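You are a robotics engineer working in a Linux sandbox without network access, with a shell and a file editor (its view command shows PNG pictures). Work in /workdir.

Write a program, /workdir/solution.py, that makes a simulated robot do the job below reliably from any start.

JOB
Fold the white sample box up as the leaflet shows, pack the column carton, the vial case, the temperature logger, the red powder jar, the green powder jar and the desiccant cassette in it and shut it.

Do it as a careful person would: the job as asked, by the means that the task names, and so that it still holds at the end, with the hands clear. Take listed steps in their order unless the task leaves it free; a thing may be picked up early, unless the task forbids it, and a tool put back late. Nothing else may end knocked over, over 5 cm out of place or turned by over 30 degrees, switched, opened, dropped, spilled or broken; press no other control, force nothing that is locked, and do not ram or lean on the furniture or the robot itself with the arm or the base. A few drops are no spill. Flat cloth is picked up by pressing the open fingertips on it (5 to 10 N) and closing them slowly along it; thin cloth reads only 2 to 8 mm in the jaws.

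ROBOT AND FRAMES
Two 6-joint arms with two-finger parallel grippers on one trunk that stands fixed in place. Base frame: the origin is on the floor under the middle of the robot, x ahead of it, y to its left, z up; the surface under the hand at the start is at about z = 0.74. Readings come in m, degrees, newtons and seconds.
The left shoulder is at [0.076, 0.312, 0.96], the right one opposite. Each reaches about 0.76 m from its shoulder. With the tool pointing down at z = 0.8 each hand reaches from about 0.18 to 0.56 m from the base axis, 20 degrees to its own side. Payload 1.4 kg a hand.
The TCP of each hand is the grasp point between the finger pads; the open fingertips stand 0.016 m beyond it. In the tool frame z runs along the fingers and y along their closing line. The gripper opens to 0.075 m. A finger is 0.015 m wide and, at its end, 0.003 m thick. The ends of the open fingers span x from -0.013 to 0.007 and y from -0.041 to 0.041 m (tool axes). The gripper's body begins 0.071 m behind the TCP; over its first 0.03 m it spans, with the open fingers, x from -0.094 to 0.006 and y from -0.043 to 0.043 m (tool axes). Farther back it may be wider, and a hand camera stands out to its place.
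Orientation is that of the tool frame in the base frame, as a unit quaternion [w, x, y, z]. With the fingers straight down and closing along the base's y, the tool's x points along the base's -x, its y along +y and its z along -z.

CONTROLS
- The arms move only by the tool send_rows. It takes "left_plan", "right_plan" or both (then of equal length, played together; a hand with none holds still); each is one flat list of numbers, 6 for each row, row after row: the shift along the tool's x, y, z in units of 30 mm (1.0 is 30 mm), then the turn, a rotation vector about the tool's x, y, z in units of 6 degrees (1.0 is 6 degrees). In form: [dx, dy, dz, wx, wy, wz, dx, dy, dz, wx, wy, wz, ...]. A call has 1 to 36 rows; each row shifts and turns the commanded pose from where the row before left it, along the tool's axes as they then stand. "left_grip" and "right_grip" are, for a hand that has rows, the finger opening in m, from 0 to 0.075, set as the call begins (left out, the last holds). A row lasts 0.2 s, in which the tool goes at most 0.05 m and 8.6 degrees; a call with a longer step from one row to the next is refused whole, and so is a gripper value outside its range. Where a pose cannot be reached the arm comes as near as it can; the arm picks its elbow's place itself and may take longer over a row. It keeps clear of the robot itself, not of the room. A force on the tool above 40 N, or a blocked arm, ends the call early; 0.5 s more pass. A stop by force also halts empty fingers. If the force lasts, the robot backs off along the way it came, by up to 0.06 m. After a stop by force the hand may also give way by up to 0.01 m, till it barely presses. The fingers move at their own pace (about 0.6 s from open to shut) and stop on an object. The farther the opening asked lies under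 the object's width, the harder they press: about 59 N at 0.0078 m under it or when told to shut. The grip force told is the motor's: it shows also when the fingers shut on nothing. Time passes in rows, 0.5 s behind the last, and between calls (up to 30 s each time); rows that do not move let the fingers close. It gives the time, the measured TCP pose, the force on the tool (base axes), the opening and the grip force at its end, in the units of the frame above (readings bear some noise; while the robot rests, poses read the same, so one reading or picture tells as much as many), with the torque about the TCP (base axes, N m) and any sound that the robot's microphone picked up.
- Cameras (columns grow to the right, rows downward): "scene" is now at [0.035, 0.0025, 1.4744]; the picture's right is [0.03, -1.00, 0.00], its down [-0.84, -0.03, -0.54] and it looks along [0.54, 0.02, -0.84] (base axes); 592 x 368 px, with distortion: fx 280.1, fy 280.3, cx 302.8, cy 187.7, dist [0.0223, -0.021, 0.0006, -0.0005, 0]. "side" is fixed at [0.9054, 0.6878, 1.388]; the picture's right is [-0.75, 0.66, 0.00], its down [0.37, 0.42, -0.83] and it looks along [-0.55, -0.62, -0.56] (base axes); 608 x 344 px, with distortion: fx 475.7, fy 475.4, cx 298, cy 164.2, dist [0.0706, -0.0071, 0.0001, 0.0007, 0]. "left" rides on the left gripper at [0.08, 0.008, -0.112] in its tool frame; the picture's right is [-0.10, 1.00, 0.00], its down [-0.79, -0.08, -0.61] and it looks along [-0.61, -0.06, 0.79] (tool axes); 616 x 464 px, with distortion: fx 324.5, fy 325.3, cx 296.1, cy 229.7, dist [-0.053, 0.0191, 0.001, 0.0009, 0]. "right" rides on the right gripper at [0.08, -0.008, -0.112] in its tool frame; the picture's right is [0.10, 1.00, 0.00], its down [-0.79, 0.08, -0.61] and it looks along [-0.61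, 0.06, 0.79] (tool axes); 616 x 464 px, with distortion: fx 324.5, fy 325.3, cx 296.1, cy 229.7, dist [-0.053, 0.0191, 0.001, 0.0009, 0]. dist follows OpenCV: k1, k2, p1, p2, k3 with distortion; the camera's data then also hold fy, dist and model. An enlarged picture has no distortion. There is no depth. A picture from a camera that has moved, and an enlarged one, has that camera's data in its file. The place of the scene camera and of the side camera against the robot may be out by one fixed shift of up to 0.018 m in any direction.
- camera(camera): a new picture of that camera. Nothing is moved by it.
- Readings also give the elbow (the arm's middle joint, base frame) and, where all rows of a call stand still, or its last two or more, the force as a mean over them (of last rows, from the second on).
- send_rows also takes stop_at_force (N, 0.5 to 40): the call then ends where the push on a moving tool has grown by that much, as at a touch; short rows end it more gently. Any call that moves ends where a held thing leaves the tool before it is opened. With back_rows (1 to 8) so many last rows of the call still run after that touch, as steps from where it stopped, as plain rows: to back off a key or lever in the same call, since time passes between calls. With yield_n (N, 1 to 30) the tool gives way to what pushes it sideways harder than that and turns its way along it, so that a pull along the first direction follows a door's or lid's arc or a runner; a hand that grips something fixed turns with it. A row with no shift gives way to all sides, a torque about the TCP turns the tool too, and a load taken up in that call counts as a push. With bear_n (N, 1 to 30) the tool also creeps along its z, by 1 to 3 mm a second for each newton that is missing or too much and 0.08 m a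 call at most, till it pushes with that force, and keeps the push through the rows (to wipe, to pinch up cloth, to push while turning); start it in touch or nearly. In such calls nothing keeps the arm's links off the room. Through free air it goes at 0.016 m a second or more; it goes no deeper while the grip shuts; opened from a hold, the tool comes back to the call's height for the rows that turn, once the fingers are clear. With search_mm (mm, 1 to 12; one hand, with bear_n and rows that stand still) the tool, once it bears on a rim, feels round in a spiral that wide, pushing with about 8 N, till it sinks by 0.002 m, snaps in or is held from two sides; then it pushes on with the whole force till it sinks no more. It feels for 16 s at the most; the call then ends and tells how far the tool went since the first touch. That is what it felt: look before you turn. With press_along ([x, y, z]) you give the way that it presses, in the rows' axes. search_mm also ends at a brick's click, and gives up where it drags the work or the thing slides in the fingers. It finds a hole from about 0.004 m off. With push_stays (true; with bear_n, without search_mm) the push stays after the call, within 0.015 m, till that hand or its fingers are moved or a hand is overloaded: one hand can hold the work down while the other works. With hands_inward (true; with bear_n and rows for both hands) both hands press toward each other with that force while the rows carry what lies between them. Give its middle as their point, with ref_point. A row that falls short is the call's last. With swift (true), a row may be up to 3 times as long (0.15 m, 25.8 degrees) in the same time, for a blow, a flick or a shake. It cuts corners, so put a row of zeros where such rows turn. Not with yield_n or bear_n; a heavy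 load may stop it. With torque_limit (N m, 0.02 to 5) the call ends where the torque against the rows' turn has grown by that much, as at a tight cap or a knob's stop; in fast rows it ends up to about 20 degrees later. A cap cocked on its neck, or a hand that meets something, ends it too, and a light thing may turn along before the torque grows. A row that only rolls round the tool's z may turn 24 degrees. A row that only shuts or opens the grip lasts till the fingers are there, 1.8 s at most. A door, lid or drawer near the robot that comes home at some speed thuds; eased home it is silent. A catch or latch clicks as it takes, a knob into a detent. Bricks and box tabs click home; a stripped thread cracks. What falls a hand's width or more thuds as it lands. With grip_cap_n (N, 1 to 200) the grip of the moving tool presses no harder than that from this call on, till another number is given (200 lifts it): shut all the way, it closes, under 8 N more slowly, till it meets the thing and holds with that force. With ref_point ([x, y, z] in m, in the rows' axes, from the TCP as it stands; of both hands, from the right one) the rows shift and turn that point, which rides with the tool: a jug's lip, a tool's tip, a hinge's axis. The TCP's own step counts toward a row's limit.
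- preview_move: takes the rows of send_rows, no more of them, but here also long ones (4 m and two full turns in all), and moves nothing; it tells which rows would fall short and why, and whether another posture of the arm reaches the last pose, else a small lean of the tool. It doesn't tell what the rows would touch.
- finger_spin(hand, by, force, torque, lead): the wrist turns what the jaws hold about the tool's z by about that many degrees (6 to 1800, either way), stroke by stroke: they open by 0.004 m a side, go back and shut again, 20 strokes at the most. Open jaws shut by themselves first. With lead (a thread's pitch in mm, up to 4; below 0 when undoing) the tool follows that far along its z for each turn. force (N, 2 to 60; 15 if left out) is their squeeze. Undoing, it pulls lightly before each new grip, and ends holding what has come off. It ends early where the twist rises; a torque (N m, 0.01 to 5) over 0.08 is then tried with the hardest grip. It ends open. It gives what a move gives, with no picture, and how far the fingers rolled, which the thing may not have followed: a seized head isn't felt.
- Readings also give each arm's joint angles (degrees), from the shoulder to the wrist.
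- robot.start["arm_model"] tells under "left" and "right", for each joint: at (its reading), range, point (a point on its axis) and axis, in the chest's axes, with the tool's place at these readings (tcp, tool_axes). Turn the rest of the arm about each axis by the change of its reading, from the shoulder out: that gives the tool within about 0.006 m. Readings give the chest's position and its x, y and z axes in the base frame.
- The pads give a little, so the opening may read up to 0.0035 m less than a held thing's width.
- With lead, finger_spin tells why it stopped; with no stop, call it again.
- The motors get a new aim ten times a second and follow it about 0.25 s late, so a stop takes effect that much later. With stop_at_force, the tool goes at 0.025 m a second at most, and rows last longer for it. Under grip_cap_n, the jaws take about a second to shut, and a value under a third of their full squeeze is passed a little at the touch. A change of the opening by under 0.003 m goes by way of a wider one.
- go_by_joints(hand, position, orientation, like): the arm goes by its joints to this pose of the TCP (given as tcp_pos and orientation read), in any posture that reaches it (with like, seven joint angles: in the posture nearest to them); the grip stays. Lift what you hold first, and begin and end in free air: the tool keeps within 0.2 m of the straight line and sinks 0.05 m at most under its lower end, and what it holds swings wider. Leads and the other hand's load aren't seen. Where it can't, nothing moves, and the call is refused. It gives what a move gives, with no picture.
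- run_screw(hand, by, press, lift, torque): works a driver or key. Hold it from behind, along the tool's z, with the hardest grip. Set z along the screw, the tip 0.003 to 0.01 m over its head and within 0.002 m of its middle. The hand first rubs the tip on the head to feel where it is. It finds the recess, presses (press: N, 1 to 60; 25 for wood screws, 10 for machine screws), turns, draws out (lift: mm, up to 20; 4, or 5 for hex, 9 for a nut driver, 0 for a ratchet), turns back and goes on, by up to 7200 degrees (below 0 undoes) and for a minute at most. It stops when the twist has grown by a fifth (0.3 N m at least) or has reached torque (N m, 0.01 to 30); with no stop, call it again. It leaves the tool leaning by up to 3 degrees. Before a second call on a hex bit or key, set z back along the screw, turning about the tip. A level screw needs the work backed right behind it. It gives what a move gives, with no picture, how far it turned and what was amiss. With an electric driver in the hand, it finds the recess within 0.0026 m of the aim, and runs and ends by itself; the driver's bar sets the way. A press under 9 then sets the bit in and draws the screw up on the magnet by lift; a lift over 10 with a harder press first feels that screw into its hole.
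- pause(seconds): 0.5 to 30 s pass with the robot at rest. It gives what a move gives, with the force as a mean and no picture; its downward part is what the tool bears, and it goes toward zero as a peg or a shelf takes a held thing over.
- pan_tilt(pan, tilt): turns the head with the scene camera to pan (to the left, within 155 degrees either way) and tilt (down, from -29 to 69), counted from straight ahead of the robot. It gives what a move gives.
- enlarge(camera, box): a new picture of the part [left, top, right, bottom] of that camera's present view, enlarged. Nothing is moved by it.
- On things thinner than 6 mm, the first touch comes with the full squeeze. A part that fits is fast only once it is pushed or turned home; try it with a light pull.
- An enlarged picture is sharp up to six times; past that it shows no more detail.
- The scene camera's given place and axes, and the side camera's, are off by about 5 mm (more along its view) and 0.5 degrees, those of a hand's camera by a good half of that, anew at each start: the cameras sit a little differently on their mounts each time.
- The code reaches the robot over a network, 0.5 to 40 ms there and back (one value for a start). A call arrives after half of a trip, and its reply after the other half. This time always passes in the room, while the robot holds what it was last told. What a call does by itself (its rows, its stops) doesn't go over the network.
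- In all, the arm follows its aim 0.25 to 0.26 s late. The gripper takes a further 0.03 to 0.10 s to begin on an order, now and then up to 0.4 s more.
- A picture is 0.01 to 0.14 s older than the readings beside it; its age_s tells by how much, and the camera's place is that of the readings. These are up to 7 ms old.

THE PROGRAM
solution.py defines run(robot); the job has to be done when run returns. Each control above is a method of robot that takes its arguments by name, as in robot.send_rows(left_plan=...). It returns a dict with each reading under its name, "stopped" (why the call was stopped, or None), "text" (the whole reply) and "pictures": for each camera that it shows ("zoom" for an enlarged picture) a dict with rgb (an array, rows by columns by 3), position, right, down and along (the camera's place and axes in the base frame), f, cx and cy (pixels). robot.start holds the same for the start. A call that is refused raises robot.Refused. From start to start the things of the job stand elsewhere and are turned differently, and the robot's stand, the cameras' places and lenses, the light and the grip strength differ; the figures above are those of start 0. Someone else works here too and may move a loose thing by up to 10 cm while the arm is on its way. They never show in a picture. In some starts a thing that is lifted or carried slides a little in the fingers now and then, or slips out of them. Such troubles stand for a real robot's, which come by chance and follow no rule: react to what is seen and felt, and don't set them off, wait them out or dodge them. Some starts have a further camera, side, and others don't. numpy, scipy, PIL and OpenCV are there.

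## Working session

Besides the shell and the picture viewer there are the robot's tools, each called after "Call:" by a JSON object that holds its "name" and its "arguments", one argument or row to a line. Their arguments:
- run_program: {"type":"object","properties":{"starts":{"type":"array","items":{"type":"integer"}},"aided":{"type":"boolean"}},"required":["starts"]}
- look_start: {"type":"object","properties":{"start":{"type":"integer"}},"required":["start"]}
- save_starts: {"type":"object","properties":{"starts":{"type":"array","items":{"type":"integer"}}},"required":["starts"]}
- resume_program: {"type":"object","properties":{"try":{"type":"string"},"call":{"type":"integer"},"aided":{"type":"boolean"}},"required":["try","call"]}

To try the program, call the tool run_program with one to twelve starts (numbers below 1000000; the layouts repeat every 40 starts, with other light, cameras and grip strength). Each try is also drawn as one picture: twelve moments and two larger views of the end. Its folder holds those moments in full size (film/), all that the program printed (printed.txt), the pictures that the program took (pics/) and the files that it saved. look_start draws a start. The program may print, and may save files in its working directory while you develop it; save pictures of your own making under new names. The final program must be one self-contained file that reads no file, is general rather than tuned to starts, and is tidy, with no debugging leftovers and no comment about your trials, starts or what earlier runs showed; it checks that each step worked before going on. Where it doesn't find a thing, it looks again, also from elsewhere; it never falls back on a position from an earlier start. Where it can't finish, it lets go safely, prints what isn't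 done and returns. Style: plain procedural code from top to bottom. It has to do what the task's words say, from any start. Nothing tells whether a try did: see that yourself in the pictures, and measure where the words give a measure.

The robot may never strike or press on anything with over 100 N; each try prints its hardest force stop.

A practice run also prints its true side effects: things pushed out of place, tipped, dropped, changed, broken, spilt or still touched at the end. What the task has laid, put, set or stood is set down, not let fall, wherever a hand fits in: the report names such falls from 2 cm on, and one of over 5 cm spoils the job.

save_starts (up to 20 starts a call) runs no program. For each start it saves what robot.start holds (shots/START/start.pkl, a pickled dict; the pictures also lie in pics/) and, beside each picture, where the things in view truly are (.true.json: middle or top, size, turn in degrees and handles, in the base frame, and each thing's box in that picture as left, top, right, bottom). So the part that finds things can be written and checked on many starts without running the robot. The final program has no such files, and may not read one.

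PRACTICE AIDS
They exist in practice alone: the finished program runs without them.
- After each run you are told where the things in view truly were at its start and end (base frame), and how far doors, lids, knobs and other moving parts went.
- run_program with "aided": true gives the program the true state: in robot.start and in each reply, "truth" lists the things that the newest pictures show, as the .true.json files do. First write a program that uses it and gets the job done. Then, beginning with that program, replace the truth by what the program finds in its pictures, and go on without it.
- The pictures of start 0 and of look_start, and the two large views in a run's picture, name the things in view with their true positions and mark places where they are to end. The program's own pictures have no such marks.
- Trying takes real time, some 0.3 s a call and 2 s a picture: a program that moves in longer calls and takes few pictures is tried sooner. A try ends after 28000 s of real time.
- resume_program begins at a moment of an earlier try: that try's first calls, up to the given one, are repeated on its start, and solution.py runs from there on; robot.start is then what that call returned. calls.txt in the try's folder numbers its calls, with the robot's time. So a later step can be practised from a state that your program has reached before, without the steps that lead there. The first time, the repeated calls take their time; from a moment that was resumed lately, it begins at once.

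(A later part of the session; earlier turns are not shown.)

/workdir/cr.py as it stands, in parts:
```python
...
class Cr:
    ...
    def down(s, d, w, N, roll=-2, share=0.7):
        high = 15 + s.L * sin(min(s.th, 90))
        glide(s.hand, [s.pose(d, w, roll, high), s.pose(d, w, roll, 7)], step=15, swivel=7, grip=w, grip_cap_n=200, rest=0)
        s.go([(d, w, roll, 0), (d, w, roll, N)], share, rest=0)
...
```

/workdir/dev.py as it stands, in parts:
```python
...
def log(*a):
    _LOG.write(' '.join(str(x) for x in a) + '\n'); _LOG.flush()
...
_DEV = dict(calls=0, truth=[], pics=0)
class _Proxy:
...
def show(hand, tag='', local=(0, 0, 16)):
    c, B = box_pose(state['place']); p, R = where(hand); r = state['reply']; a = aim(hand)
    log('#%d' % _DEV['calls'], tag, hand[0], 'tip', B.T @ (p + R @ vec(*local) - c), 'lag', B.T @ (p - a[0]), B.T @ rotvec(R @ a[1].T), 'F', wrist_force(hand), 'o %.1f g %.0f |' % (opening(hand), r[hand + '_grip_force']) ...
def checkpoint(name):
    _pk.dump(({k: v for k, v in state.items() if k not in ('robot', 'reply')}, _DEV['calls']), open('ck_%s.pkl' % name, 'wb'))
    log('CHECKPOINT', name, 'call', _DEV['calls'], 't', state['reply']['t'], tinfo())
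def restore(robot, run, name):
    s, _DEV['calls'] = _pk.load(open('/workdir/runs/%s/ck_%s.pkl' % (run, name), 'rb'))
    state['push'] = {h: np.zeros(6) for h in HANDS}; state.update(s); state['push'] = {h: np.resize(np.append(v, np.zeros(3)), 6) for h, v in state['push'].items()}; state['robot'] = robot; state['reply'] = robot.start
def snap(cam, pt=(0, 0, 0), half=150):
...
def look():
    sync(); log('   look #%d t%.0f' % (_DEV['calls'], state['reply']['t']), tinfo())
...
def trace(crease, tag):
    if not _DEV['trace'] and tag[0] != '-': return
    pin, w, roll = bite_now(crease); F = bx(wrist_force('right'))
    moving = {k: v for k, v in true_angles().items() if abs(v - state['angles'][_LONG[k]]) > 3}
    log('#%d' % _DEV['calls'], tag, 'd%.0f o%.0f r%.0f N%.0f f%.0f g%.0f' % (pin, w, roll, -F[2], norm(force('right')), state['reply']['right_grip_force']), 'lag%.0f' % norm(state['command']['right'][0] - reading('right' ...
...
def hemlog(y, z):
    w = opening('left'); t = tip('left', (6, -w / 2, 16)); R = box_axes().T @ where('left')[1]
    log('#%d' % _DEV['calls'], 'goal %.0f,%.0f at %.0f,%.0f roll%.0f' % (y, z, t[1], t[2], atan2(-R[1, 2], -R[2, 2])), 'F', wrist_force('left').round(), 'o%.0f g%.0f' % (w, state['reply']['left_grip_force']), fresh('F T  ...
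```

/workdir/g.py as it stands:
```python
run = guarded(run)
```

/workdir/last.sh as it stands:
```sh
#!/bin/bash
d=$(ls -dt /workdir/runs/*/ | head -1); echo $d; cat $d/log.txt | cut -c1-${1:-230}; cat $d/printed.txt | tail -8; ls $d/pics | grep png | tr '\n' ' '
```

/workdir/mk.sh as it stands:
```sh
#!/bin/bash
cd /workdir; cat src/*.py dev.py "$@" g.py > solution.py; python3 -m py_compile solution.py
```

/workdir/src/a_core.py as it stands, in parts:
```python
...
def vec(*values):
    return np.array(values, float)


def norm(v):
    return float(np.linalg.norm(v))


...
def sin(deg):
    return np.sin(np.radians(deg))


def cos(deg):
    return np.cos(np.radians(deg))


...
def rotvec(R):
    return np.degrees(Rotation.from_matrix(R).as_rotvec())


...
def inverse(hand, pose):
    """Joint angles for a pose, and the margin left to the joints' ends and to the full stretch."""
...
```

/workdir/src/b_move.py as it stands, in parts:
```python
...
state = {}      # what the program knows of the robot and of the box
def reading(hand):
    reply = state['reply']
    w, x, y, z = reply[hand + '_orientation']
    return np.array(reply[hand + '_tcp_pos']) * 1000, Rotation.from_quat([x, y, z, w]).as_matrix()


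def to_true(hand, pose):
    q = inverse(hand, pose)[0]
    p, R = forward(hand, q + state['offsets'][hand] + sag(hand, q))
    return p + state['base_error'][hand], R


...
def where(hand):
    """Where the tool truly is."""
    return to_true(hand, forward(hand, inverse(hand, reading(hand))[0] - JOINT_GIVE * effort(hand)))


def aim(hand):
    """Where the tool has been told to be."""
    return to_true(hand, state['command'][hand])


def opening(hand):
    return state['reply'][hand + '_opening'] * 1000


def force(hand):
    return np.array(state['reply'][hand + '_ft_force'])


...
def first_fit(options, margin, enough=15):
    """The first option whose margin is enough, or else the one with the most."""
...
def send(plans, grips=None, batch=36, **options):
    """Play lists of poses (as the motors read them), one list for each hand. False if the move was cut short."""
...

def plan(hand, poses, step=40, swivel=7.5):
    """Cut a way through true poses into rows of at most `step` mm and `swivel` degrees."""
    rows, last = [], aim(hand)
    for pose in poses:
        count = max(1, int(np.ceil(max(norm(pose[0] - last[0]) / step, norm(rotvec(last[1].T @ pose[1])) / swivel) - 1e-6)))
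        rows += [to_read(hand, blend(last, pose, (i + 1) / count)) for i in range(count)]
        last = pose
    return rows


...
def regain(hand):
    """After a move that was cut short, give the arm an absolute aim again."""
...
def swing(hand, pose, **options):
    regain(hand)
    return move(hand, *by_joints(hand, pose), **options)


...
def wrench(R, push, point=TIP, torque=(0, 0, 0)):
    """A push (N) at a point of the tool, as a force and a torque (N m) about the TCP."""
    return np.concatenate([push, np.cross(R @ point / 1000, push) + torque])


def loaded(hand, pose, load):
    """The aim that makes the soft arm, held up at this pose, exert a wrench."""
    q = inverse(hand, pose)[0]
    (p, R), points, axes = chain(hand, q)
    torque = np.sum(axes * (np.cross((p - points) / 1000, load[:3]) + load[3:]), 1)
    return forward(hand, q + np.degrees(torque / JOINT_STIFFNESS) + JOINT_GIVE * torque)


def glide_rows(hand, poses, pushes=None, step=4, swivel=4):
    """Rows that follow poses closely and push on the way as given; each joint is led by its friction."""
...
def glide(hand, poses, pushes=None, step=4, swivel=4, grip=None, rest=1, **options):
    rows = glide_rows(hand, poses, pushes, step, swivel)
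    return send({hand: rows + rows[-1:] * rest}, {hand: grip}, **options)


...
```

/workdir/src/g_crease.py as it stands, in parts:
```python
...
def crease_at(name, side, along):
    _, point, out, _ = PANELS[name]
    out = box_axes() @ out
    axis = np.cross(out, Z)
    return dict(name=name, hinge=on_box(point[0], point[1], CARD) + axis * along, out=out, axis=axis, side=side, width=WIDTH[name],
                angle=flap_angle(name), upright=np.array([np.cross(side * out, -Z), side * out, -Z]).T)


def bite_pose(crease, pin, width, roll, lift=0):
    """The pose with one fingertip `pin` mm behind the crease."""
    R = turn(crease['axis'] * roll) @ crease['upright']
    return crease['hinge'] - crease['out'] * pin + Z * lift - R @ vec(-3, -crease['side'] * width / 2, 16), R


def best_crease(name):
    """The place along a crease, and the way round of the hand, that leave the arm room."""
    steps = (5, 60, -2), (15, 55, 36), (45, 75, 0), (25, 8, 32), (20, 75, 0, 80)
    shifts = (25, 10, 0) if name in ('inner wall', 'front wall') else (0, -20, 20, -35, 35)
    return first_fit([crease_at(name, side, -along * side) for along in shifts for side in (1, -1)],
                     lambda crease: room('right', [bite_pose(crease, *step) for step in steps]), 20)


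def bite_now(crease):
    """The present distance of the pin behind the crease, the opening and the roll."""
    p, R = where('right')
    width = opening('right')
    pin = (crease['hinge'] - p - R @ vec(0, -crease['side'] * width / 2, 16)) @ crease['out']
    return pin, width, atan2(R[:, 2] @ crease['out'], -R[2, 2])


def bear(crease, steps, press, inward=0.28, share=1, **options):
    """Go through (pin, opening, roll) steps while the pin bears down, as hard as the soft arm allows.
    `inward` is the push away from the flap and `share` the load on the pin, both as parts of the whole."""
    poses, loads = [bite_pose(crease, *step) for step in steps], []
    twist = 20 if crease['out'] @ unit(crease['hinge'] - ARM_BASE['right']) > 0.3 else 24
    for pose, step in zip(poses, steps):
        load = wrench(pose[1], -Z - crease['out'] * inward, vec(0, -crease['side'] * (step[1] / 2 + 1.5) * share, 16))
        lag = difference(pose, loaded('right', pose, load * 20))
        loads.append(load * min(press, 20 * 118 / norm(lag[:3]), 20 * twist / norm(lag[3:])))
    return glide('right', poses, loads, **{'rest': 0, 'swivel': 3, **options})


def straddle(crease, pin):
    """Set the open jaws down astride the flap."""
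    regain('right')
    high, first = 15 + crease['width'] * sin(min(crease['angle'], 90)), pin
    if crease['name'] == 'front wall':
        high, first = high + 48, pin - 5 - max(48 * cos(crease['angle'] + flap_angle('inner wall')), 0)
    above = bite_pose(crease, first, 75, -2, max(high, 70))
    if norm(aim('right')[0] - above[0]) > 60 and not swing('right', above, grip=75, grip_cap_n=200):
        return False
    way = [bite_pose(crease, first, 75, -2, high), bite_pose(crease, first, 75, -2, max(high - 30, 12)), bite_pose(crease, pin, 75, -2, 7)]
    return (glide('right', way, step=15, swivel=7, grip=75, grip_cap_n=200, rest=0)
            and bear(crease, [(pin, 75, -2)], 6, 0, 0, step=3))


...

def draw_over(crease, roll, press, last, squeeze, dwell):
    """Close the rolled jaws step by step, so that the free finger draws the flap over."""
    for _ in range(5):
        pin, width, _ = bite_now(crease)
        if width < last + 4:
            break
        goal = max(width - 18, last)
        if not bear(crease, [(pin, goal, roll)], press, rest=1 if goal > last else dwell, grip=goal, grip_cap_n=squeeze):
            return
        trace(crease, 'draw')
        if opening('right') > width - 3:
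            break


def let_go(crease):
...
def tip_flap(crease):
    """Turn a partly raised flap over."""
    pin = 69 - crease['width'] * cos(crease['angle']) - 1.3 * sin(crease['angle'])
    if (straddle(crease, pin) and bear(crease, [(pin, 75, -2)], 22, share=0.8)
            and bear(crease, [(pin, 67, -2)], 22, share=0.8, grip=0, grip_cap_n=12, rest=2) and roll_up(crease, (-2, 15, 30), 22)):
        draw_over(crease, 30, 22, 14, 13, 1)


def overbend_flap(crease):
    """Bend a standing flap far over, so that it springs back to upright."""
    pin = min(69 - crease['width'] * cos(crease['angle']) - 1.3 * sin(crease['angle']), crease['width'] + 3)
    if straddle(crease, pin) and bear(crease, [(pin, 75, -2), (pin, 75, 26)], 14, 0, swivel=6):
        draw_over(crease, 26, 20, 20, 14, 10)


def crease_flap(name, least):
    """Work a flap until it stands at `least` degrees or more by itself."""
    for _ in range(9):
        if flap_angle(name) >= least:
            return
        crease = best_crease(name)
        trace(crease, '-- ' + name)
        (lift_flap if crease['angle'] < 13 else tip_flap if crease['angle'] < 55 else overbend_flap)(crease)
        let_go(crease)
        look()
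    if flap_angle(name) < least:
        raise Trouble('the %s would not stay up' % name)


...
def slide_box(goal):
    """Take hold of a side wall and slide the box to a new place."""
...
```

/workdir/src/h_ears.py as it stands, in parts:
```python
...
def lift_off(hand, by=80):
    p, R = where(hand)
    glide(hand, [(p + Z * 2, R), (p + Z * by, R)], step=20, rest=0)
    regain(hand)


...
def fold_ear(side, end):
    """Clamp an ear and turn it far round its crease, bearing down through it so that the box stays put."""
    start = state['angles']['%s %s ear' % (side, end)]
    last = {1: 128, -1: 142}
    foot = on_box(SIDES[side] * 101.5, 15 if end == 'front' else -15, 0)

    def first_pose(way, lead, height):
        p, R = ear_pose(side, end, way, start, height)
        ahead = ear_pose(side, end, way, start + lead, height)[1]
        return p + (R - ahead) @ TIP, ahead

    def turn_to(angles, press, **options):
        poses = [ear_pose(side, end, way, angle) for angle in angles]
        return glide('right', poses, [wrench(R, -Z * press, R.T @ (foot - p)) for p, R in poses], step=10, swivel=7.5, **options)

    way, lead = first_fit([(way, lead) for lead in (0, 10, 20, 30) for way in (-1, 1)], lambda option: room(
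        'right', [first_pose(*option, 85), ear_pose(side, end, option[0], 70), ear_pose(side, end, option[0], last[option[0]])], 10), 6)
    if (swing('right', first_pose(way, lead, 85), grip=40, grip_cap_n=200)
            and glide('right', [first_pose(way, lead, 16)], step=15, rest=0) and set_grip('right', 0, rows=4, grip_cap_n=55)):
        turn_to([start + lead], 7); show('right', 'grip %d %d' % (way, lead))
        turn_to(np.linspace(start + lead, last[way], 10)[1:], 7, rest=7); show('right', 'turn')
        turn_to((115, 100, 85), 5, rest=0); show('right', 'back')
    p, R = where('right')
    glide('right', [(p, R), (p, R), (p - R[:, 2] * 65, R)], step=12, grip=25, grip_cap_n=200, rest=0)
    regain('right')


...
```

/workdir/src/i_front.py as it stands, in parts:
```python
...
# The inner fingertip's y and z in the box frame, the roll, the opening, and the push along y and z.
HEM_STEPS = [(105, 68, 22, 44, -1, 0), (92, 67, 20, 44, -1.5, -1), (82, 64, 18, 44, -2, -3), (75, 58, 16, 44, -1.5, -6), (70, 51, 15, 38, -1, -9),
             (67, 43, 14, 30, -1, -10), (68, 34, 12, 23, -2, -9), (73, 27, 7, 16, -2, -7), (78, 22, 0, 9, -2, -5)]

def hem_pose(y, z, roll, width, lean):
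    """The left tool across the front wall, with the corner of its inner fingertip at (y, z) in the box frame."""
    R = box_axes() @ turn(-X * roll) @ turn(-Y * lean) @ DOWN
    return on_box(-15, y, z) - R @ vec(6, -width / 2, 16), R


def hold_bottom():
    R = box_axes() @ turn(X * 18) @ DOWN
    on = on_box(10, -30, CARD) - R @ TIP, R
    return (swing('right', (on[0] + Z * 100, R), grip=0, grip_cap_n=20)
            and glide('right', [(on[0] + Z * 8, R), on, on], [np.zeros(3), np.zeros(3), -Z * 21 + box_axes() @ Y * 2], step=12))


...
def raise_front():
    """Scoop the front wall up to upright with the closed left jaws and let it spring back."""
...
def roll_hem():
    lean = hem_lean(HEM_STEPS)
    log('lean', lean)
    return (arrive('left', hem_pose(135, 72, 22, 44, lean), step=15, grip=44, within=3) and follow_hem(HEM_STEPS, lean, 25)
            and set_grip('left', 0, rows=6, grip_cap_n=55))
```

```bash
cd /workdir; grep -h -B1 -A8 -E "^#[0-9]+ -- (near|far) wall" runs/030_start17/log.txt runs/031_start17/log.txt runs/034_start17/log.txt | grep -v "^--" | cut -c1-120 | grep -E "draw|look|roll" | tail -48
```

```text
#45 roll d9 o58 r20 N27 f26 g14 nS=28
#46 roll d6 o36 r41 N23 f16 g0 nS=22
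   look #48 t94 nS=22 box [ 406. -176.   -3.]
#53 roll d17 o58 r15 N25 f25 g11 nS=46
#54 roll d14 o47 r32 N24 f27 g3 nS=76
#55 draw d13 o32 r33 N26 f29 g0 nS=98
#56 draw d13 o14 r32 N26 f26 g0 nS=121
#57 draw d11 o10 r33 N26 f25 g7 nS=126
   look #59 t112 nS=66 box [ 408. -176.   -3.]
#63 draw d38 o55 r29 N24 f23 g0 nS=96
#64 draw d38 o36 r28 N24 f24 g0 nS=119
#65 draw d29 o20 r31 N24 f21 g7 nS=141 nFE=-9 nBE=-9
   look #67 t126 nS=73 box [ 408. -176.   -3.]
#71 draw d43 o56 r29 N23 f23 g0 nS=100
#72 draw d43 o37 r28 N23 f22 g0 nS=125
#73 draw d34 o21 r31 N24 f21 g7 nS=142 nFE=-12 nBE=-12
#74 draw d28 o17 r30 N24 f20 g7 nS=142 nFE=-13 nBE=-14
   look #76 t141 nS=80 nBE=1 box [ 410. -176.   -4.]
   look #85 t154 nS=80 nBE=1 box [ 370. -182.   -1.]
   look #94 t168 nS~80 fS=9 nBE~1 box [ 367. -183.    0.]
#100 roll d11 o50 r20 N17 f20 g6 fS=35
   look #103 t183 nS~80 fS=22 nBE~1 box [ 361. -183.    0.]
#108 roll d27 o63 r15 N20 f24 g8 fS=52
   look #111 t196 nS~80 fS=37 nBE~1 box [ 341. -186.    2.]
#116 roll d32 o31 r14 N20 f23 g9 fS=106
   look #119 t209 nS~80 fS=68 fFE=-1 nBE~1 fBE=-1 box [ 329. -185.    4.]
#123 draw d56 o59 r29 N17 f22 g0 fS=101
#124 draw d55 o41 r29 N17 f18 g0 fS=125
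   look #127 t223 nS~80 fS=73 nBE~1 box [ 294. -191.    8.]
#131 draw d56 o55 r28 N18 f20 g0 fS=104
#132 draw d57 o36 r28 N18 f19 g0 fS=132
#133 draw d56 o19 r29 N20 f18 g7 fS=141 fFE=-9 fBE=-9
   look #135 t237 nS=79 fS=77 nBE~1 box [ 271. -197.   11.]
   look #85 t154 nS=80 nBE=1 box [ 370. -182.   -1.]
#92 roll d15 o58 r16 N17 f20 g10 lag115 fS=24 b0
#93 roll d12 o29 r32 N11 f14 g0 lag104 fS=9 b-2
   look #95 t171 nS~80 fS=9 nBE~1 box [ 367. -182.    0.]
#101 roll d8 o44 r17 N16 f18 g15 lag115 fS=29 b-8
#102 roll d10 o44 r34 N13 f17 g12 lag115 fS=46 b-8
   look #104 t188 nS~80 fS=18 nBE~1 box [ 357. -183.    1.]
#109 roll d25 o64 r15 N18 f22 g8 lag115 fS=47 b2
   look #112 t201 nS~80 fS=31 nBE~1 box [ 345. -185.    2.]
#117 roll d29 o29 r13 N18 f20 g0 lag105 fS=99 b-0
   look #120 t215 nS~79 fS=67 nBE~1 fBE=-1 box [ 340. -183.    3.]
#124 draw d54 o56 r26 N16 f18 g0 lag115 fS=102 b-0
#125 draw d52 o38 r27 N16 f15 g0 lag115 fS=130 b-0
   look #128 t228 nS~79 fS=75 nBE~1 box [ 309. -186.    6.]
#135 roll d24 o56 r17 N17 f23 g11 lag116 fW=30 b1
```

```bash
cd /workdir; python3 - <<'E'
s=open('src/g_crease.py').read()
a=s.index("def overbend_flap"); b=s.index('def crease_flap')
s=s[:a]+'''def overbend_flap(crease):
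    """Bend a standing flap far over and press it down with the free finger, so that it springs back to upright."""
    pin = min(69 - crease['width'] * cos(crease['angle']) - 1.3 * sin(crease['angle']), crease['width'] + 8)
    if not (straddle(crease, pin) and bear(crease, [(pin, 75, -2), (pin, 75, 30)], 14, 0, swivel=6) and draw_over(crease, 30, 20, 29, 14, 1)):
        return
    pin, width, _ = bite_now(crease)
    for roll in (22, 14, 8):
        bear(crease, [(pin + (30 - roll) * 0.3, width, roll)], 22, 0.15, -0.5, rest=1 if roll > 8 else 10)
        trace(crease, 'flat')


'''+s[b:]
s=s.replace("""grip=goal, grip_cap_n=squeeze):
            return
        trace(crease, 'draw')
        if opening('right') > width - 3:
            break
""","""grip=goal, grip_cap_n=squeeze):
            return False
        trace(crease, 'draw')
        if opening('right') > width - 3:
            break
    return True
""")
open('src/g_crease.py','w').write(s)
E
cat > e21.py <<'E'
def run(robot):
    robot = _Proxy(robot); restore(robot, '034_start17', 'walls'); look()
    for name in ('near wall', 'far wall'):
        crease = best_crease(name); trace(crease, '-- ' + name); overbend_flap(crease); let_go(crease); look()
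    checkpoint('walls')
E
./mk.sh e21.py
```

```text
(no output)
```

Call:
{"name": "resume_program", "arguments": {
  "try": "034_start17",
  "call": 135,
  "aided": true
}}

```text
start 17: the program ran to its end; ended at 286 s after 20 calls; force stops 0; side effects: none; picture: runs/045_start17/film.png
truly, at the start (base frame, m): white sample box middle [0.433, -0.177, 0.741], turned 175.0 degrees; column carton middle [0.537, 0.143, 0.754], turned -93.0 degrees; white sample box inside top [0.433, -0.178, 0.743], turned 175.0 degrees; vial case middle [0.471, 0.191, 0.754], turned -102.0 degrees; temperature logger middle [0.462, 0.098, 0.752], turned -16.0 degrees; red powder jar middle [0.4, 0.206, 0.754], turned -96.0 degrees; green powder jar middle [0.39, 0.107, 0.754], turned -96.0 degrees; desiccant cassette middle [0.338, 0.162, 0.753], turned -101.0 degrees; steel sample tray middle [0.437, 0.152, 0.746], turned -96.0 degrees; white sample box right front ear middle [0.317, -0.054, 0.741], turned to -0.0 degrees (shut 90.0, open 0.0); white sample box right side middle [0.307, -0.166, 0.741], turned to 0.0 degrees (shut 90.0, open 0.0); white sample box inner wall middle [0.446, -0.012, 0.741], turned to -0.0 degrees (shut 90.0, open 0.0); white sample box wall top middle [0.444, -0.039, 0.741], turned to -0.0 degrees (shut 90.0, open 0.0); white sample box front wall middle [0.442, -0.066, 0.741], turned to -0.0 degrees (shut 90.0, open 0.0); white sample box right back ear middle [0.299, -0.276, 0.741], turned to 0.0 degrees (shut 90.0, open 0.0); white sample box back wall middle [0.424, -0.287, 0.741], turned to -0.0 degrees (shut 90.0, open 0.0)
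truly, at the end (base frame, m): white sample box middle [0.368, -0.221, 0.741], turned -179.0 degrees; column carton middle [0.537, 0.143, 0.754], turned -93.0 degrees; white sample box inside top [0.368, -0.223, 0.743], turned -179.0 degrees; vial case middle [0.471, 0.191, 0.754], turned -102.0 degrees; temperature logger middle [0.462, 0.098, 0.752], turned -16.0 degrees; red powder jar middle [0.4, 0.206, 0.754], turned -96.0 degrees; green powder jar middle [0.39, 0.107, 0.754], turned -96.0 degrees; desiccant cassette middle [0.338, 0.162, 0.753], turned -101.0 degrees; white sample box left side middle [0.476, -0.219, 0.765], turned to 75.1 degrees (shut 90.0, open 0.0); white sample box left front ear middle [0.473, -0.106, 0.765], turned to 0.1 degrees (shut 90.0, open 0.0); white sample box left back ear middle [0.478, -0.329, 0.765], turned to 0.1 degrees (shut 90.0, open 0.0); white sample box front wall middle [0.365, -0.111, 0.742], turned to 0.1 degrees (shut 90.0, open 0.0); white sample box back wall middle [0.371, -0.332, 0.741], turned to 0.0 degrees (shut 90.0, open 0.0); white sample box wall top middle [0.364, -0.083, 0.742], turned to -0.0 degrees (shut 90.0, open 0.0); white sample box inner wall middle [0.364, -0.056, 0.742], turned to -0.0 degrees (shut 90.0, open 0.0); white sample box right side middle [0.264, -0.224, 0.766], turned to 83.5 degrees (shut 90.0, open 0.0)
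truly, parts that move: white sample box right front ear turns from 90 (shut) to 0 (open) degrees: -0 at the start, -19.6 to 0.4 on the way, -6.5 at the end; white sample box right side turns from 90 (shut) to 0 (open) degrees: 0 at the start, 0 to 143.1 on the way, 83.5 at the end; white sample box inner wall turns from 90 (shut) to 0 (open) degrees: -0 at the start, -0 to -0 on the way, -0 at the end; white sample box wall top turns from 90 (shut) to 0 (open) degrees: -0 at the start, -0.1 to -0 on the way, -0 at the end; white sample box front wall turns from 90 (shut) to 0 (open) degrees: -0 at the start, -0 to 0.2 on the way, 0.1 at the end; white sample box right back ear turns from 90 (shut) to 0 (open) degrees: 0 at the start, -19.7 to 1 on the way, -6.6 at the end; white sample box back wall turns from 90 (shut) to 0 (open) degrees: -0 at the start, -0 to 0.1 on the way, 0 at the end; white sample box lid turns from 90 (shut) to 0 (open) degrees: 0 at the start, 0 to 0 on the way, 0 at the end
```

```bash
cd /workdir; ./last.sh 150
```

```text
/workdir/runs/045_start17/
   look #135 t247 nS=79 fS~74 nBE=1 box [ 385. -220.    0.]
#135 -- near wall d45 o40 r0 N0 f2 g0 lag3  b0
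#140 draw d45 o55 r32 N24 f21 g0 lag87 nS=105 b0
#141 draw d45 o36 r30 N24 f22 g0 lag88 nS=134 b0
#142 draw d43 o31 r31 N25 f21 g5 lag92 nS=140 nFE=-12 nBE=-12 b0
#143 flat d41 o31 r23 N26 f22 g5 lag71 nS=143 nFE=-18 nBE=-18 b0
#144 flat d38 o30 r16 N25 f23 g4 lag56 nS=143 nFE=-20 nBE=-20 b0
#145 flat d34 o30 r11 N26 f22 g4 lag45 nS=141 nFE=-16 nBE=-16 b-1
#146 open d35 o74 r11 N12 f9 g0 lag17 nS=84 nFE=-6 nBE=-7 b-1
   look #147 t270 nS=84 fS=74 nFE=-6 nBE=-7 box [ 386. -220.    0.]
#147 -- far wall d179 o74 r-0 N-0 f2 g0 lag3  b-0
#152 draw d59 o56 r30 N14 f12 g0 lag101 fS=110 b-1
  #153 STOP row 4 (right hand): the arm was blocked (hand on something  of 4
   look #155 t286 nS=84 fS=75 nFE~-6 nBE~-7 box [ 368. -221.    1.]
CHECKPOINT walls call 155 t 286.4 nS=84 fS=75 nFE~-6 nBE~-7 box [ 368. -221.    1.]ls: cannot access '/workdir/runs/045_start17//pics': No such file or directory
```

```bash
cd /workdir; ls runs/045_start17; tail -8 runs/045_start17/calls.txt | cut -c1-400; grep -h -i "blocked" runs/*/calls.txt runs/*/printed.txt | cut -c1-330 | tail -12; grep -h STOP runs/0[34]*/log.txt | cut -c1-110
```

```text
calls.txt
ck_walls.pkl
film
film.png
log.txt
printed.txt
solution.py
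148 275.4 s send_rows
149 276.9 s send_rows
150 278.0 s send_rows
151 280.4 s send_rows
152 281.7 s send_rows
153 283.5 s send_rows
154 285.7 s send_rows
155 286.4 s go_by_joints
  #92 STOP stopped in row 7 (right hand): the force on the tool passed its limit at 40 N (the readings are fro
  #101 STOP stopped in row 6 (right hand): the arm was blocked; the commanded pose is now the measured one
  #109 STOP stopped in row 6 (right hand): the arm was blocked (hand on something outside); the commanded pose
  #117 STOP stopped in row 6 (right hand): the arm was blocked (hand on something outside); the commanded pose
  #125 STOP stopped in row 4 (right hand): the arm was blocked (hand on something outside); the commanded pose
  #110 STOP row 7 (right hand): the arm was blocked (hand on something  of 7
  #118 STOP row 8 (right hand): the arm was blocked (hand on something  of 8
  #126 STOP row 4 (right hand): the arm was blocked (hand on something  of 4
  #250 STOP row 4 (left hand): the held thing left the tool; the comman of 4
  #273 STOP row 3 (left hand): the held thing left the tool; the comman of 3
  #153 STOP row 4 (right hand): the arm was blocked (hand on something  of 4
```

```bash
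cd /workdir; cat > e22.py <<'E'
def lags():
    c, r = state['command']['right'], reading('right')
    dq = inverse('right', c)[0] - inverse('right', r)[0]
    return 'dq %s p %s |%.0f| rot %.0f f %s' % (dq.round(), (c[0] - r[0]).round(), norm(c[0] - r[0]), norm(rotvec(c[1].T @ r[1])), force('right').round())
def run(robot):
    robot = _Proxy(robot); restore(robot, '045_start17', 'walls'); look()
    for name, roll, inward, share, w in (('far wall', 30, 0.2, 1, 38), ('far wall', 30, 0.0, 1, 38), ('far wall', 15, 0.25, 1, 38), ('far wall', 30, 0.25, 0, 10), ('near wall', 30, 0.25, 1, 38), ('inner wall', 30, 0.25, 1, 38)):
        crease = crease_at(name, 1, 0); pin = {'far wall': 70, 'near wall': 70, 'inner wall': 110}[name]
        regain('right'); swing('right', bite_pose(crease, pin, w, roll, 70), grip=w); glide('right', [bite_pose(crease, pin, w, roll, 3)], step=15)
        log('--', name, roll, inward, share, inverse('right', reading('right'))[0].round()); before = ''
        for N in (10, 13, 15, 17, 19, 21, 23, 25, 28, 31, 34):
            pose = bite_pose(crease, pin, w, roll)
            load = wrench(pose[1], -Z - crease['out'] * inward, vec(0, -(w / 2 + 1.5) * share, 16))
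            rows = glide_rows('right', [pose], [load * N]); cmd = rows[-1]; r = reading('right')
            if not send({'right': rows + rows[-1:]}):
                log(' last ok', before); log(' stop at', N, 'dq', (inverse('right', cmd)[0] - inverse('right', r)[0]).round(), 'p', (cmd[0] - r[0]).round(), 'rot %.0f' % norm(rotvec(cmd[1].T @ r[1]))); break
            before = '%d %s' % (N, lags())
        else: log(' no stop', before)
        p, R = where('right'); glide('right', [(p, R), (p + Z * 70, R)], step=15); look()
E
./mk.sh e22.py
```

```text
(no output)
```

Call:
{"name": "resume_program", "arguments": {
  "try": "045_start17",
  "call": 155,
  "aided": true
}}

```text
start 17: the program ran to its end; ended at 390 s after 75 calls; force stops 0; side effects: none; picture: runs/046_start17/film.png
truly, at the start (base frame, m): white sample box middle [0.433, -0.177, 0.741], turned 175.0 degrees; column carton middle [0.537, 0.143, 0.754], turned -93.0 degrees; white sample box inside top [0.433, -0.178, 0.743], turned 175.0 degrees; vial case middle [0.471, 0.191, 0.754], turned -102.0 degrees; temperature logger middle [0.462, 0.098, 0.752], turned -16.0 degrees; red powder jar middle [0.4, 0.206, 0.754], turned -96.0 degrees; green powder jar middle [0.39, 0.107, 0.754], turned -96.0 degrees; desiccant cassette middle [0.338, 0.162, 0.753], turned -101.0 degrees; steel sample tray middle [0.437, 0.152, 0.746], turned -96.0 degrees; white sample box right front ear middle [0.317, -0.054, 0.741], turned to -0.0 degrees (shut 90.0, open 0.0); white sample box right side middle [0.307, -0.166, 0.741], turned to 0.0 degrees (shut 90.0, open 0.0); white sample box inner wall middle [0.446, -0.012, 0.741], turned to -0.0 degrees (shut 90.0, open 0.0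); white sample box wall top middle [0.444, -0.039, 0.741], turned to -0.0 degrees (shut 90.0, open 0.0); white sample box front wall middle [0.442, -0.066, 0.741], turned to -0.0 degrees (shut 90.0, open 0.0); white sample box right back ear middle [0.299, -0.276, 0.741], turned to 0.0 degrees (shut 90.0, open 0.0); white sample box back wall middle [0.424, -0.287, 0.741], turned to -0.0 degrees (shut 90.0, open 0.0)
truly, at the end (base frame, m): white sample box middle [0.368, -0.221, 0.741], turned -178.0 degrees; column carton middle [0.537, 0.143, 0.754], turned -93.0 degrees; white sample box inside top [0.368, -0.222, 0.743], turned -178.0 degrees; vial case middle [0.471, 0.191, 0.754], turned -102.0 degrees; temperature logger middle [0.462, 0.098, 0.752], turned -16.0 degrees; red powder jar middle [0.4, 0.206, 0.754], turned -96.0 degrees; green powder jar middle [0.39, 0.107, 0.754], turned -96.0 degrees; desiccant cassette middle [0.338, 0.162, 0.753], turned -101.0 degrees; white sample box front wall middle [0.365, -0.11, 0.742], turned to 0.1 degrees (shut 90.0, open 0.0); white sample box right side middle [0.263, -0.224, 0.766], turned to 83.5 degrees (shut 90.0, open 0.0); white sample box wall top middle [0.364, -0.083, 0.742], turned to -0.0 degrees (shut 90.0, open 0.0); white sample box right front ear middle [0.257, -0.111, 0.765], turned to -6.5 degrees (shut 90.0, open 0.0); white sample box left side middle [0.475, -0.218, 0.765], turned to 74.9 degrees (shut 90.0, open 0.0); white sample box left front ear middle [0.472, -0.105, 0.765], turned to 0.1 degrees (shut 90.0, open 0.0); white sample box inner wall middle [0.363, -0.056, 0.742], turned to -0.0 degrees (shut 90.0, open 0.0); white sample box back wall middle [0.371, -0.331, 0.741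], turned to 0.0 degrees (shut 90.0, open 0.0)
truly, parts that move: white sample box right front ear turns from 90 (shut) to 0 (open) degrees: -0 at the start, -19.6 to 0.4 on the way, -6.5 at the end; white sample box right side turns from 90 (shut) to 0 (open) degrees: 0 at the start, 0 to 143.1 on the way, 83.5 at the end; white sample box inner wall turns from 90 (shut) to 0 (open) degrees: -0 at the start, -0 to -0 on the way, -0 at the end; white sample box wall top turns from 90 (shut) to 0 (open) degrees: -0 at the start, -0.1 to -0 on the way, -0 at the end; white sample box front wall turns from 90 (shut) to 0 (open) degrees: -0 at the start, -0 to 0.2 on the way, 0.1 at the end; white sample box right back ear turns from 90 (shut) to 0 (open) degrees: 0 at the start, -19.7 to 1 on the way, -6.5 at the end; white sample box back wall turns from 90 (shut) to 0 (open) degrees: -0 at the start, -0 to 0.1 on the way, 0 at the end; white sample box lid turns from 90 (shut) to 0 (open) degrees: 0 at the start, 0 to 0 on the way, 0 at the end
```

```bash
cd /workdir; ./last.sh 170
```

```text
/workdir/runs/046_start17/
   look #155 t286 nS=84 fS=75 nFE~-6 nBE~-7 box [ 368. -221.    1.]
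-- far wall 30 0.2 1 [  8.  21. 149. -23.  92.  96.]
  #163 STOP row 3 (right hand): the arm was blocked (hand on something  of 3
 last ok 19 dq [ 0.  5.  4. 15.  3. -2.] p [-112.  -21.  -60.] |129| rot 25 f [ 2.  0. 20.]
 stop at 21 dq [ 0.  6.  5. 17.  3. -3.] p [-130.  -25.  -64.] rot 28
   look #164 t299 nS=84 fS=75 nFE~-6 nBE~-7 box [ 368. -221.    1.]
-- far wall 30 0.0 1 [  8.  21. 149. -23.  92.  96.]
 no stop 34 dq [ 0.  8.  5. 21.  6. -4.] p [-157.  -38.  -70.] |176| rot 35 f [-0. -1. 33.]
   look #179 t318 nS=84 fS=75 nFE~-6 nBE~-7 box [ 369. -221.    1.]
-- far wall 15 0.25 1 [  7.  25. 132.   4.  90.  96.]
  #191 STOP row 4 (right hand): the arm was blocked (hand on something  of 4
 last ok 28 dq [ 0.  7.  6. 17.  5. -3.] p [-145.  -31.  -50.] |157| rot 30 f [ 6.  0. 26.]
 stop at 31 dq [ 1.  8.  6. 19.  6. -3.] p [-165.  -33.  -51.] rot 35
   look #192 t335 nS=84 fS=75 nFE~-6 nBE~-7 box [ 368. -221.    2.]
-- far wall 30 0.25 0 [  8.  21. 151. -26.  91.  95.]
  #200 STOP row 3 (right hand): the arm was blocked (hand on something  of 3
 last ok 17 dq [ 0.  5.  3. 16.  2. -3.] p [-112.  -20.  -56.] |127| rot 25 f [ 2. -2. 18.]
 stop at 19 dq [ 1.  6.  4. 18.  3. -3.] p [-128.  -23.  -60.] rot 28
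   look #201 t347 nS=84 fS=75 nFE=-6 nBE~-7 box [ 368. -220.    2.]
-- near wall 30 0.25 1 [ 20.  45. 102.  59.  79. -74.]
  #214 STOP row 4 (right hand): the arm was blocked (hand on something  of 4
 last ok 28 dq [ -0.   4.   0. -29.  -1.  -5.] p [ 97.  35. -54.] |117| rot 26 f [-5. -1. 29.]
 stop at 31 dq [ -0.   5.  -0. -32.  -1.  -5.] p [110.  39. -57.] rot 29
   look #215 t370 nS=84 fS=75 nFE=-6 nBE=-6 box [ 368. -221.    2.]
-- inner wall 30 0.25 1 [  6.  34. 119.  21.  58.   5.]
 no stop 34 dq [-2.  7.  3. -7. 21. -5.] p [-14. -70. -65.] |97| rot 22 f [-2.  6. 33.]
   look #230 t390 nS=84 fS=75 nFE=-6 nBE~-6 box [ 368. -221.    2.]ls: cannot access '/workdir/runs/046_start17//pics': No such file or directory
```

```bash
cd /workdir; python3 - <<'E'
s=open('e22.py').read()
s=s.replace("(('far wall', 30, 0.2, 1, 38), ('far wall', 30, 0.0, 1, 38), ('far wall', 15, 0.25, 1, 38), ('far wall', 30, 0.25, 0, 10), ('near wall', 30, 0.25, 1, 38), ('inner wall', 30, 0.25, 1, 38))","(('far wall', 30, 0.0, 1, 38), ('far wall', 30, 0.2, 1, 38), ('near wall', 30, 0.15, 1, 38), ('inner wall', 30, 0.0, 1, 38))")
s=s.replace("(10, 13, 15, 17, 19, 21, 23, 25, 28, 31, 34)","(12, 14, 15.5, 17, 18.5, 20, 21.5, 23, 25, 27, 29, 31, 34)").replace("rows + rows[-1:]}","rows + rows[-1:] * 7}")
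s+='''
    crease = best_crease('near wall'); pin = 57
    for cycle in range(3):
        straddle(crease, pin); bear(crease, [(pin, 75, -2), (pin, 75, 30)], 14, 0, swivel=6); draw_over(crease, 30, 20, 33, 14, 1)
        p, w, _ = bite_now(crease); bear(crease, [(p, w, 26)], 16, 0.1, 0, rest=1); trace(crease, 'max')
        if cycle == 0: state['reply'] = robot.pause(seconds=30); trace(crease, 'max')
        if cycle == 1:
            for k in range(4):
                bear(crease, [(p, 60, 30)], 18, grip=60, rest=1); trace(crease, 'out'); bear(crease, [(p, w, 30)], 18, grip=w, rest=1); trace(crease, 'in')
        let_go(crease); look(); crease = best_crease('near wall')
'''
open('e22.py','w').write(s)
E
./mk.sh e22.py
```

```text
(no output)
```

Call:
{"name": "resume_program", "arguments": {
  "try": "045_start17",
  "call": 155,
  "aided": true
}}

```text
start 17: the program ran to its end; ended at 517 s after 97 calls; force stops 0; side effects: none; picture: runs/047_start17/film.png
truly, at the start (base frame, m): white sample box middle [0.433, -0.177, 0.741], turned 175.0 degrees; column carton middle [0.537, 0.143, 0.754], turned -93.0 degrees; white sample box inside top [0.433, -0.178, 0.743], turned 175.0 degrees; vial case middle [0.471, 0.191, 0.754], turned -102.0 degrees; temperature logger middle [0.462, 0.098, 0.752], turned -16.0 degrees; red powder jar middle [0.4, 0.206, 0.754], turned -96.0 degrees; green powder jar middle [0.39, 0.107, 0.754], turned -96.0 degrees; desiccant cassette middle [0.338, 0.162, 0.753], turned -101.0 degrees; steel sample tray middle [0.437, 0.152, 0.746], turned -96.0 degrees; white sample box right front ear middle [0.317, -0.054, 0.741], turned to -0.0 degrees (shut 90.0, open 0.0); white sample box right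 side middle [0.307, -0.166, 0.741], turned to 0.0 degrees (shut 90.0, open 0.0); white sample box inner wall middle [0.446, -0.012, 0.741], turned to -0.0 degrees (shut 90.0, open 0.0); white sample box wall top middle [0.444, -0.039, 0.741], turned to -0.0 degrees (shut 90.0, open 0.0); white sample box front wall middle [0.442, -0.066, 0.741], turned to -0.0 degrees (shut 90.0, open 0.0); white sample box right back ear middle [0.299, -0.276, 0.741], turned to 0.0 degrees (shut 90.0, open 0.0); white sample box back wall middle [0.424, -0.287, 0.741], turned to -0.0 degrees (shut 90.0, open 0.0)
truly, at the end (base frame, m): white sample box middle [0.37, -0.22, 0.741], turned -178.0 degrees; column carton middle [0.537, 0.143, 0.754], turned -93.0 degrees; white sample box inside top [0.37, -0.222, 0.743], turned -178.0 degrees; vial case middle [0.471, 0.191, 0.754], turned -102.0 degrees; temperature logger middle [0.462, 0.098, 0.752], turned -16.0 degrees; red powder jar middle [0.4, 0.206, 0.754], turned -96.0 degrees; green powder jar middle [0.39, 0.107, 0.754], turned -96.0 degrees; desiccant cassette middle [0.338, 0.162, 0.753], turned -101.0 degrees; white sample box right side middle [0.266, -0.223, 0.766], turned to 83.9 degrees (shut 90.0, open 0.0); white sample box right back ear middle [0.267, -0.333, 0.765], turned to -5.0 degrees (shut 90.0, open 0.0); white sample box right front ear middle [0.261, -0.111, 0.765], turned to -5.0 degrees (shut 90.0, open 0.0); white sample box back wall middle [0.373, -0.331, 0.742], turned to 0.1 degrees (shut 90.0, open 0.0); white sample box front wall middle [0.367, -0.109, 0.742], turned to 0.2 degrees (shut 90.0, open 0.0); white sample box right lid wing middle [0.26, -0.442, 0.742], turned to 0.1 degrees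 (shut 90.0, open 0.0); white sample box wall top middle [0.367, -0.082, 0.742], turned to -0.1 degrees (shut 90.0, open 0.0); white sample box left side middle [0.478, -0.217, 0.765], turned to 74.8 degrees (shut 90.0, open 0.0)
truly, parts that move: white sample box right front ear turns from 90 (shut) to 0 (open) degrees: -0 at the start, -15.8 to -0 on the way, -5 at the end; white sample box right side turns from 90 (shut) to 0 (open) degrees: 0 at the start, 0 to 141.5 on the way, 83.9 at the end; white sample box inner wall turns from 90 (shut) to 0 (open) degrees: -0 at the start, -0 to -0 on the way, -0 at the end; white sample box wall top turns from 90 (shut) to 0 (open) degrees: -0 at the start, -0.1 to -0 on the way, -0.1 at the end; white sample box front wall turns from 90 (shut) to 0 (open) degrees: -0 at the start, -0 to 0.2 on the way, 0.2 at the end; white sample box right back ear turns from 90 (shut) to 0 (open) degrees: 0 at the start, -15.7 to 0 on the way, -5 at the end; white sample box back wall turns from 90 (shut) to 0 (open) degrees: -0 at the start, -0 to 0.1 on the way, 0.1 at the end; white sample box left side turns from 90 (shut) to 0 (open) degrees: 75.1 at the start, 74.8 to 75.1 on the way, 74.8 at the end
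```

```bash
cd /workdir; ./last.sh 150
```

```text
/workdir/runs/047_start17/
   look #155 t286 nS=84 fS=75 nFE~-6 nBE~-7 box [ 368. -221.    1.]
-- far wall 30 0.0 1 [  8.  21. 149. -23.  92.  96.]
 no stop 34 dq [ 0.  8.  5. 21.  5. -4.] p [-156.  -37.  -69.] |175| rot 34 f [ 1. -0. 32.]
   look #171 t324 nS=84 fS=75 nFE~-6 nBE~-7 box [ 369. -221.    1.]
-- far wall 30 0.2 1 [  8.  20. 148. -22.  92.  96.]
  #180 STOP row 9 (right hand): the arm was blocked (hand on something  of 9
 last ok 20 dq [ 0.  5.  4. 16.  3. -3.] p [-118.  -22.  -60.] |135| rot 26 f [ 2. -0. 22.]
 stop at 21.5 dq [ 1.  6.  4. 17.  2. -3.] p [-127.  -23.  -63.] rot 28
   look #181 t347 nS=84 fS=75 nFE~-6 nBE~-7 box [ 369. -221.    1.]
-- near wall 30 0.15 1 [ 19.  45. 102.  59.  79. -74.]
  #197 STOP row 5 (right hand): the arm was blocked (hand on something  of 10
 last ok 31 dq [  0.   5.   1. -27.  -2.  -5.] p [ 81.  33. -63.] |108| rot 23 f [-2. -0. 31.]
 stop at 34 dq [ -0.   6.   1. -30.  -2.  -5.] p [ 91.  36. -67.] rot 25
   look #198 t388 nS=84 fS=75 nFE=-6 nBE=-6 box [ 369. -220.    1.]
-- inner wall 30 0.0 1 [  6.  34. 119.  20.  58.   6.]
 no stop 34 dq [ 0.  7.  3. -7. 14. -4.] p [-16. -40. -61.] |75| rot 15 f [-1. -0. 32.]
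   look #215 t427 nS=84 fS=75 nFE=-6 nBE~-6 box [ 369. -220.    1.]
#220 draw d45 o58 r32 N23 f24 g0 lag86 nS=101 b0
#221 draw d44 o42 r31 N24 f23 g0 lag85 nS=122 b0
#222 draw d44 o34 r31 N24 f21 g0 lag86 nS=138 b0
#223 max d46 o34 r26 N18 f17 g2 lag44 nS=139 nFE=-12 nBE=-12 b0
#224 max d46 o34 r25 N18 f18 g2 lag45 nS=139 nFE=-12 nBE=-12 b-1
#225 open d48 o74 r25 N10 f10 g0 lag16  b-1
   look #226 t476 nS=84 fS=75 nFE=-6 nBE=-6 box [ 370. -220.    1.]
#230 draw d44 o55 r31 N22 f22 g0 lag84 nS=106 b1
#231 draw d43 o38 r31 N23 f24 g0 lag86 nS=129 b1
#232 draw d43 o33 r31 N25 f23 g1 lag81 nS=138 nFE=-9 nBE=-9 b1
#233 max d45 o34 r26 N19 f17 g3 lag44 nS=139 nFE=-12 nBE=-12 b1
#234 out d44 o58 r30 N19 f21 g0 lag70 nS=99 b0
#235 in d44 o35 r30 N21 f21 g0 lag77 nS=134 b0
#236 out d44 o59 r29 N20 f20 g0 lag68 nS=98 b0
#237 in d44 o36 r30 N21 f22 g0 lag76 nS=133 b0
#238 out d44 o58 r30 N20 f19 g0 lag68 nS=98 b0
#239 in d43 o35 r30 N21 f20 g0 lag77 nS=133 b0
#240 out d43 o59 r30 N20 f20 g0 lag69 nS=97 b0
#241 in d43 o35 r30 N20 f20 g0 lag77 nS=132 b0
#242 open d46 o74 r29 N10 f12 g0 lag19  b0
   look #243 t502 nS=84 fS=75 nFE=-6 nBE=-6 box [ 370. -220.    1.]
#247 draw d46 o55 r31 N22 f22 g0 lag84 nS=107 b0
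#248 draw d46 o37 r30 N22 f23 g0 lag85 nS=135 b0
#249 draw d46 o34 r30 N23 f22 g3 lag86 nS=140 nFE=-12 nBE=-12 b0
#250 max d48 o34 r26 N17 f17 g3 lag45 nS=142 nFE=-16 nBE=-16 b0
#251 open d49 o74 r26 N10 f10 g0 lag16  b0
   look #252 t517 nS=84 fS=75 nFE=-5 nBE=-5 box [ 370. -220.    2.]ls: cannot access '/workdir/runs/047_start17//pics': No such file or directory
```

```bash
cd /workdir
python3 - <<'E'
s=open('src/g_crease.py').read()
a=s.index("def bear("); b=s.index('def straddle')
s=s[:a]+'''def bear(crease, steps, press, inward=0.28, share=1, **options):
    """Go through (pin, opening, roll) steps while the pin bears down.
    `inward` is the push away from the flap and `share` the load on the pin, both as parts of the whole."""
    def load(pose, width, press, inward):
        full = wrench(pose[1], -Z - crease['out'] * inward, vec(0, -crease['side'] * (width / 2 + 1.5) * share, 16)) * press
        bend = np.abs(inverse('right', loaded('right', pose, full))[0] - inverse('right', pose)[0]).max()
        return full * min(1, 24 / bend)

    poses = [bite_pose(crease, *step) for step in steps]
    loads = [load(pose, step[1], press, inward) for pose, step in zip(poses, steps)]
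    # A call may only end with the arm trailing its aim by a modest way.
    ends = [load(poses[-1], steps[-1][1], press * part, inward * way) for part, way in ((1, 1), (1, 0.7), (1, 0.4), (1, 0), (0.8, 0), (0.6, 0))]
    last = first_fit(ends, lambda end: 44 + 3.3 * norm(end[:3]) - norm(loaded('right', poses[-1], end)[0] - poses[-1][0]), 0)
    rows = glide_rows('right', poses, loads, options.pop('step', 4), options.pop('swivel', 3))
    rows += rows[-1:] * options.pop('rest', 0)
    if last is not ends[0]:
        rows += plan('right', [loaded('right', poses[-1], last)], 30, start=to_true('right', rows[-1]))
        state['push']['right'] = last
    return send({'right': rows}, {'right': options.pop('grip', None)}, **options)


'''+s[b:]
a=s.index("def overbend_flap"); b=s.index('def crease_flap')
s=s[:a]+'''def overbend_flap(crease):
    """Bend a standing flap far over and keep it there a while, so that it springs back to upright."""
    pin = min(69 - crease['width'] * cos(crease['angle']) - 1.3 * sin(crease['angle']), crease['width'] + 8)
    if straddle(crease, pin) and bear(crease, [(pin, 75, -2), (pin, 75, 30)], 14, 0, swivel=6) and draw_over(crease, 30, 20, 30, 14):
        pin, width, _ = bite_now(crease)
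        bear(crease, [(pin + 2, width, 23)], 16, 0.05, 0, rest=30)
        trace(crease, 'flat')


'''+s[b:]
s=s.replace("def draw_over(crease, roll, press, last, squeeze, dwell):","def draw_over(crease, roll, press, last, squeeze):").replace("rest=1 if goal > last else dwell, grip=goal","rest=1, grip=goal").replace("draw_over(crease, 30, 22, 14, 13, 1)","draw_over(crease, 30, 22, 14, 13)")
open('src/g_crease.py','w').write(s)
s=open('src/b_move.py').read()
s=s.replace("def plan(hand, poses, step=40, swivel=7.5):","def plan(hand, poses, step=40, swivel=7.5, start=None):").replace("rows, last = [], aim(hand)\n","rows, last = [], start or aim(hand)\n")
open('src/b_move.py','w').write(s)
s=open('src/h_ears.py').read()
s=s.replace("last = {1: 128, -1: 142}","last = {1: 127, -1: 134}").replace("7, rest=7); show('right', 'turn')","7, rest=20)").replace("; show('right', 'grip %d %d' % (way, lead))","").replace("; show('right', 'back')","")
open('src/h_ears.py','w').write(s)
s=open('src/i_front.py').read()
a=s.index("HEM_STEPS ="); b=s.index('def hem_pose')
s=s[:a]+'''HEM_STEPS = [(105, 71, 22, 46, -1, 0), (92, 69, 20, 46, -1.5, -1), (80, 66, 18, 46, -2, -2), (69, 62, 16, 46, -2.5, -3), (61, 57, 15, 44, -2, -5),
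             (60, 49, 15, 33, 0, -8), (62, 41, 14, 29, 0, -10), (66, 33, 12, 24, 0, -9), (72, 27, 7, 17, 0, -7), (78, 22, 0, 9, 0, -5)]


'''+s[b:]
open('src/i_front.py','w').write(s)
E
cat > e21.py <<'E'
def run(robot):
    robot = _Proxy(robot); restore(robot, '045_start17', 'walls'); look()
    crease_flap('far wall', 81); checkpoint('walls')
    _DEV['trace'] = False
    slide_box(vec(385, -195, 2))
    for side, end in (('near', 'front'), ('near', 'back'), ('far', 'back'), ('far', 'front')):
        fold_ear(side, end); look()
    checkpoint('ears')
    crease_flap('inner wall', 66); crease_flap('front wall', 22); checkpoint('front')
    hold_bottom(); raise_front(); look(); checkpoint('raised')
    roll_hem(); hemlog(0, 0); checkpoint('pinched')
    snap('side', (0, 60, 30), 130)
    p, R = where('left')
    glide('left', [(p, R), (p, R), (p, R)], grip=opening('left') + 25, step=12); hemlog(0, 0)
    lift_off('left', 100); lift_off('right'); look(); checkpoint('released')
    snap('side', (0, 60, 30), 130)
E
./mk.sh e21.py
```

```text
(no output)
```

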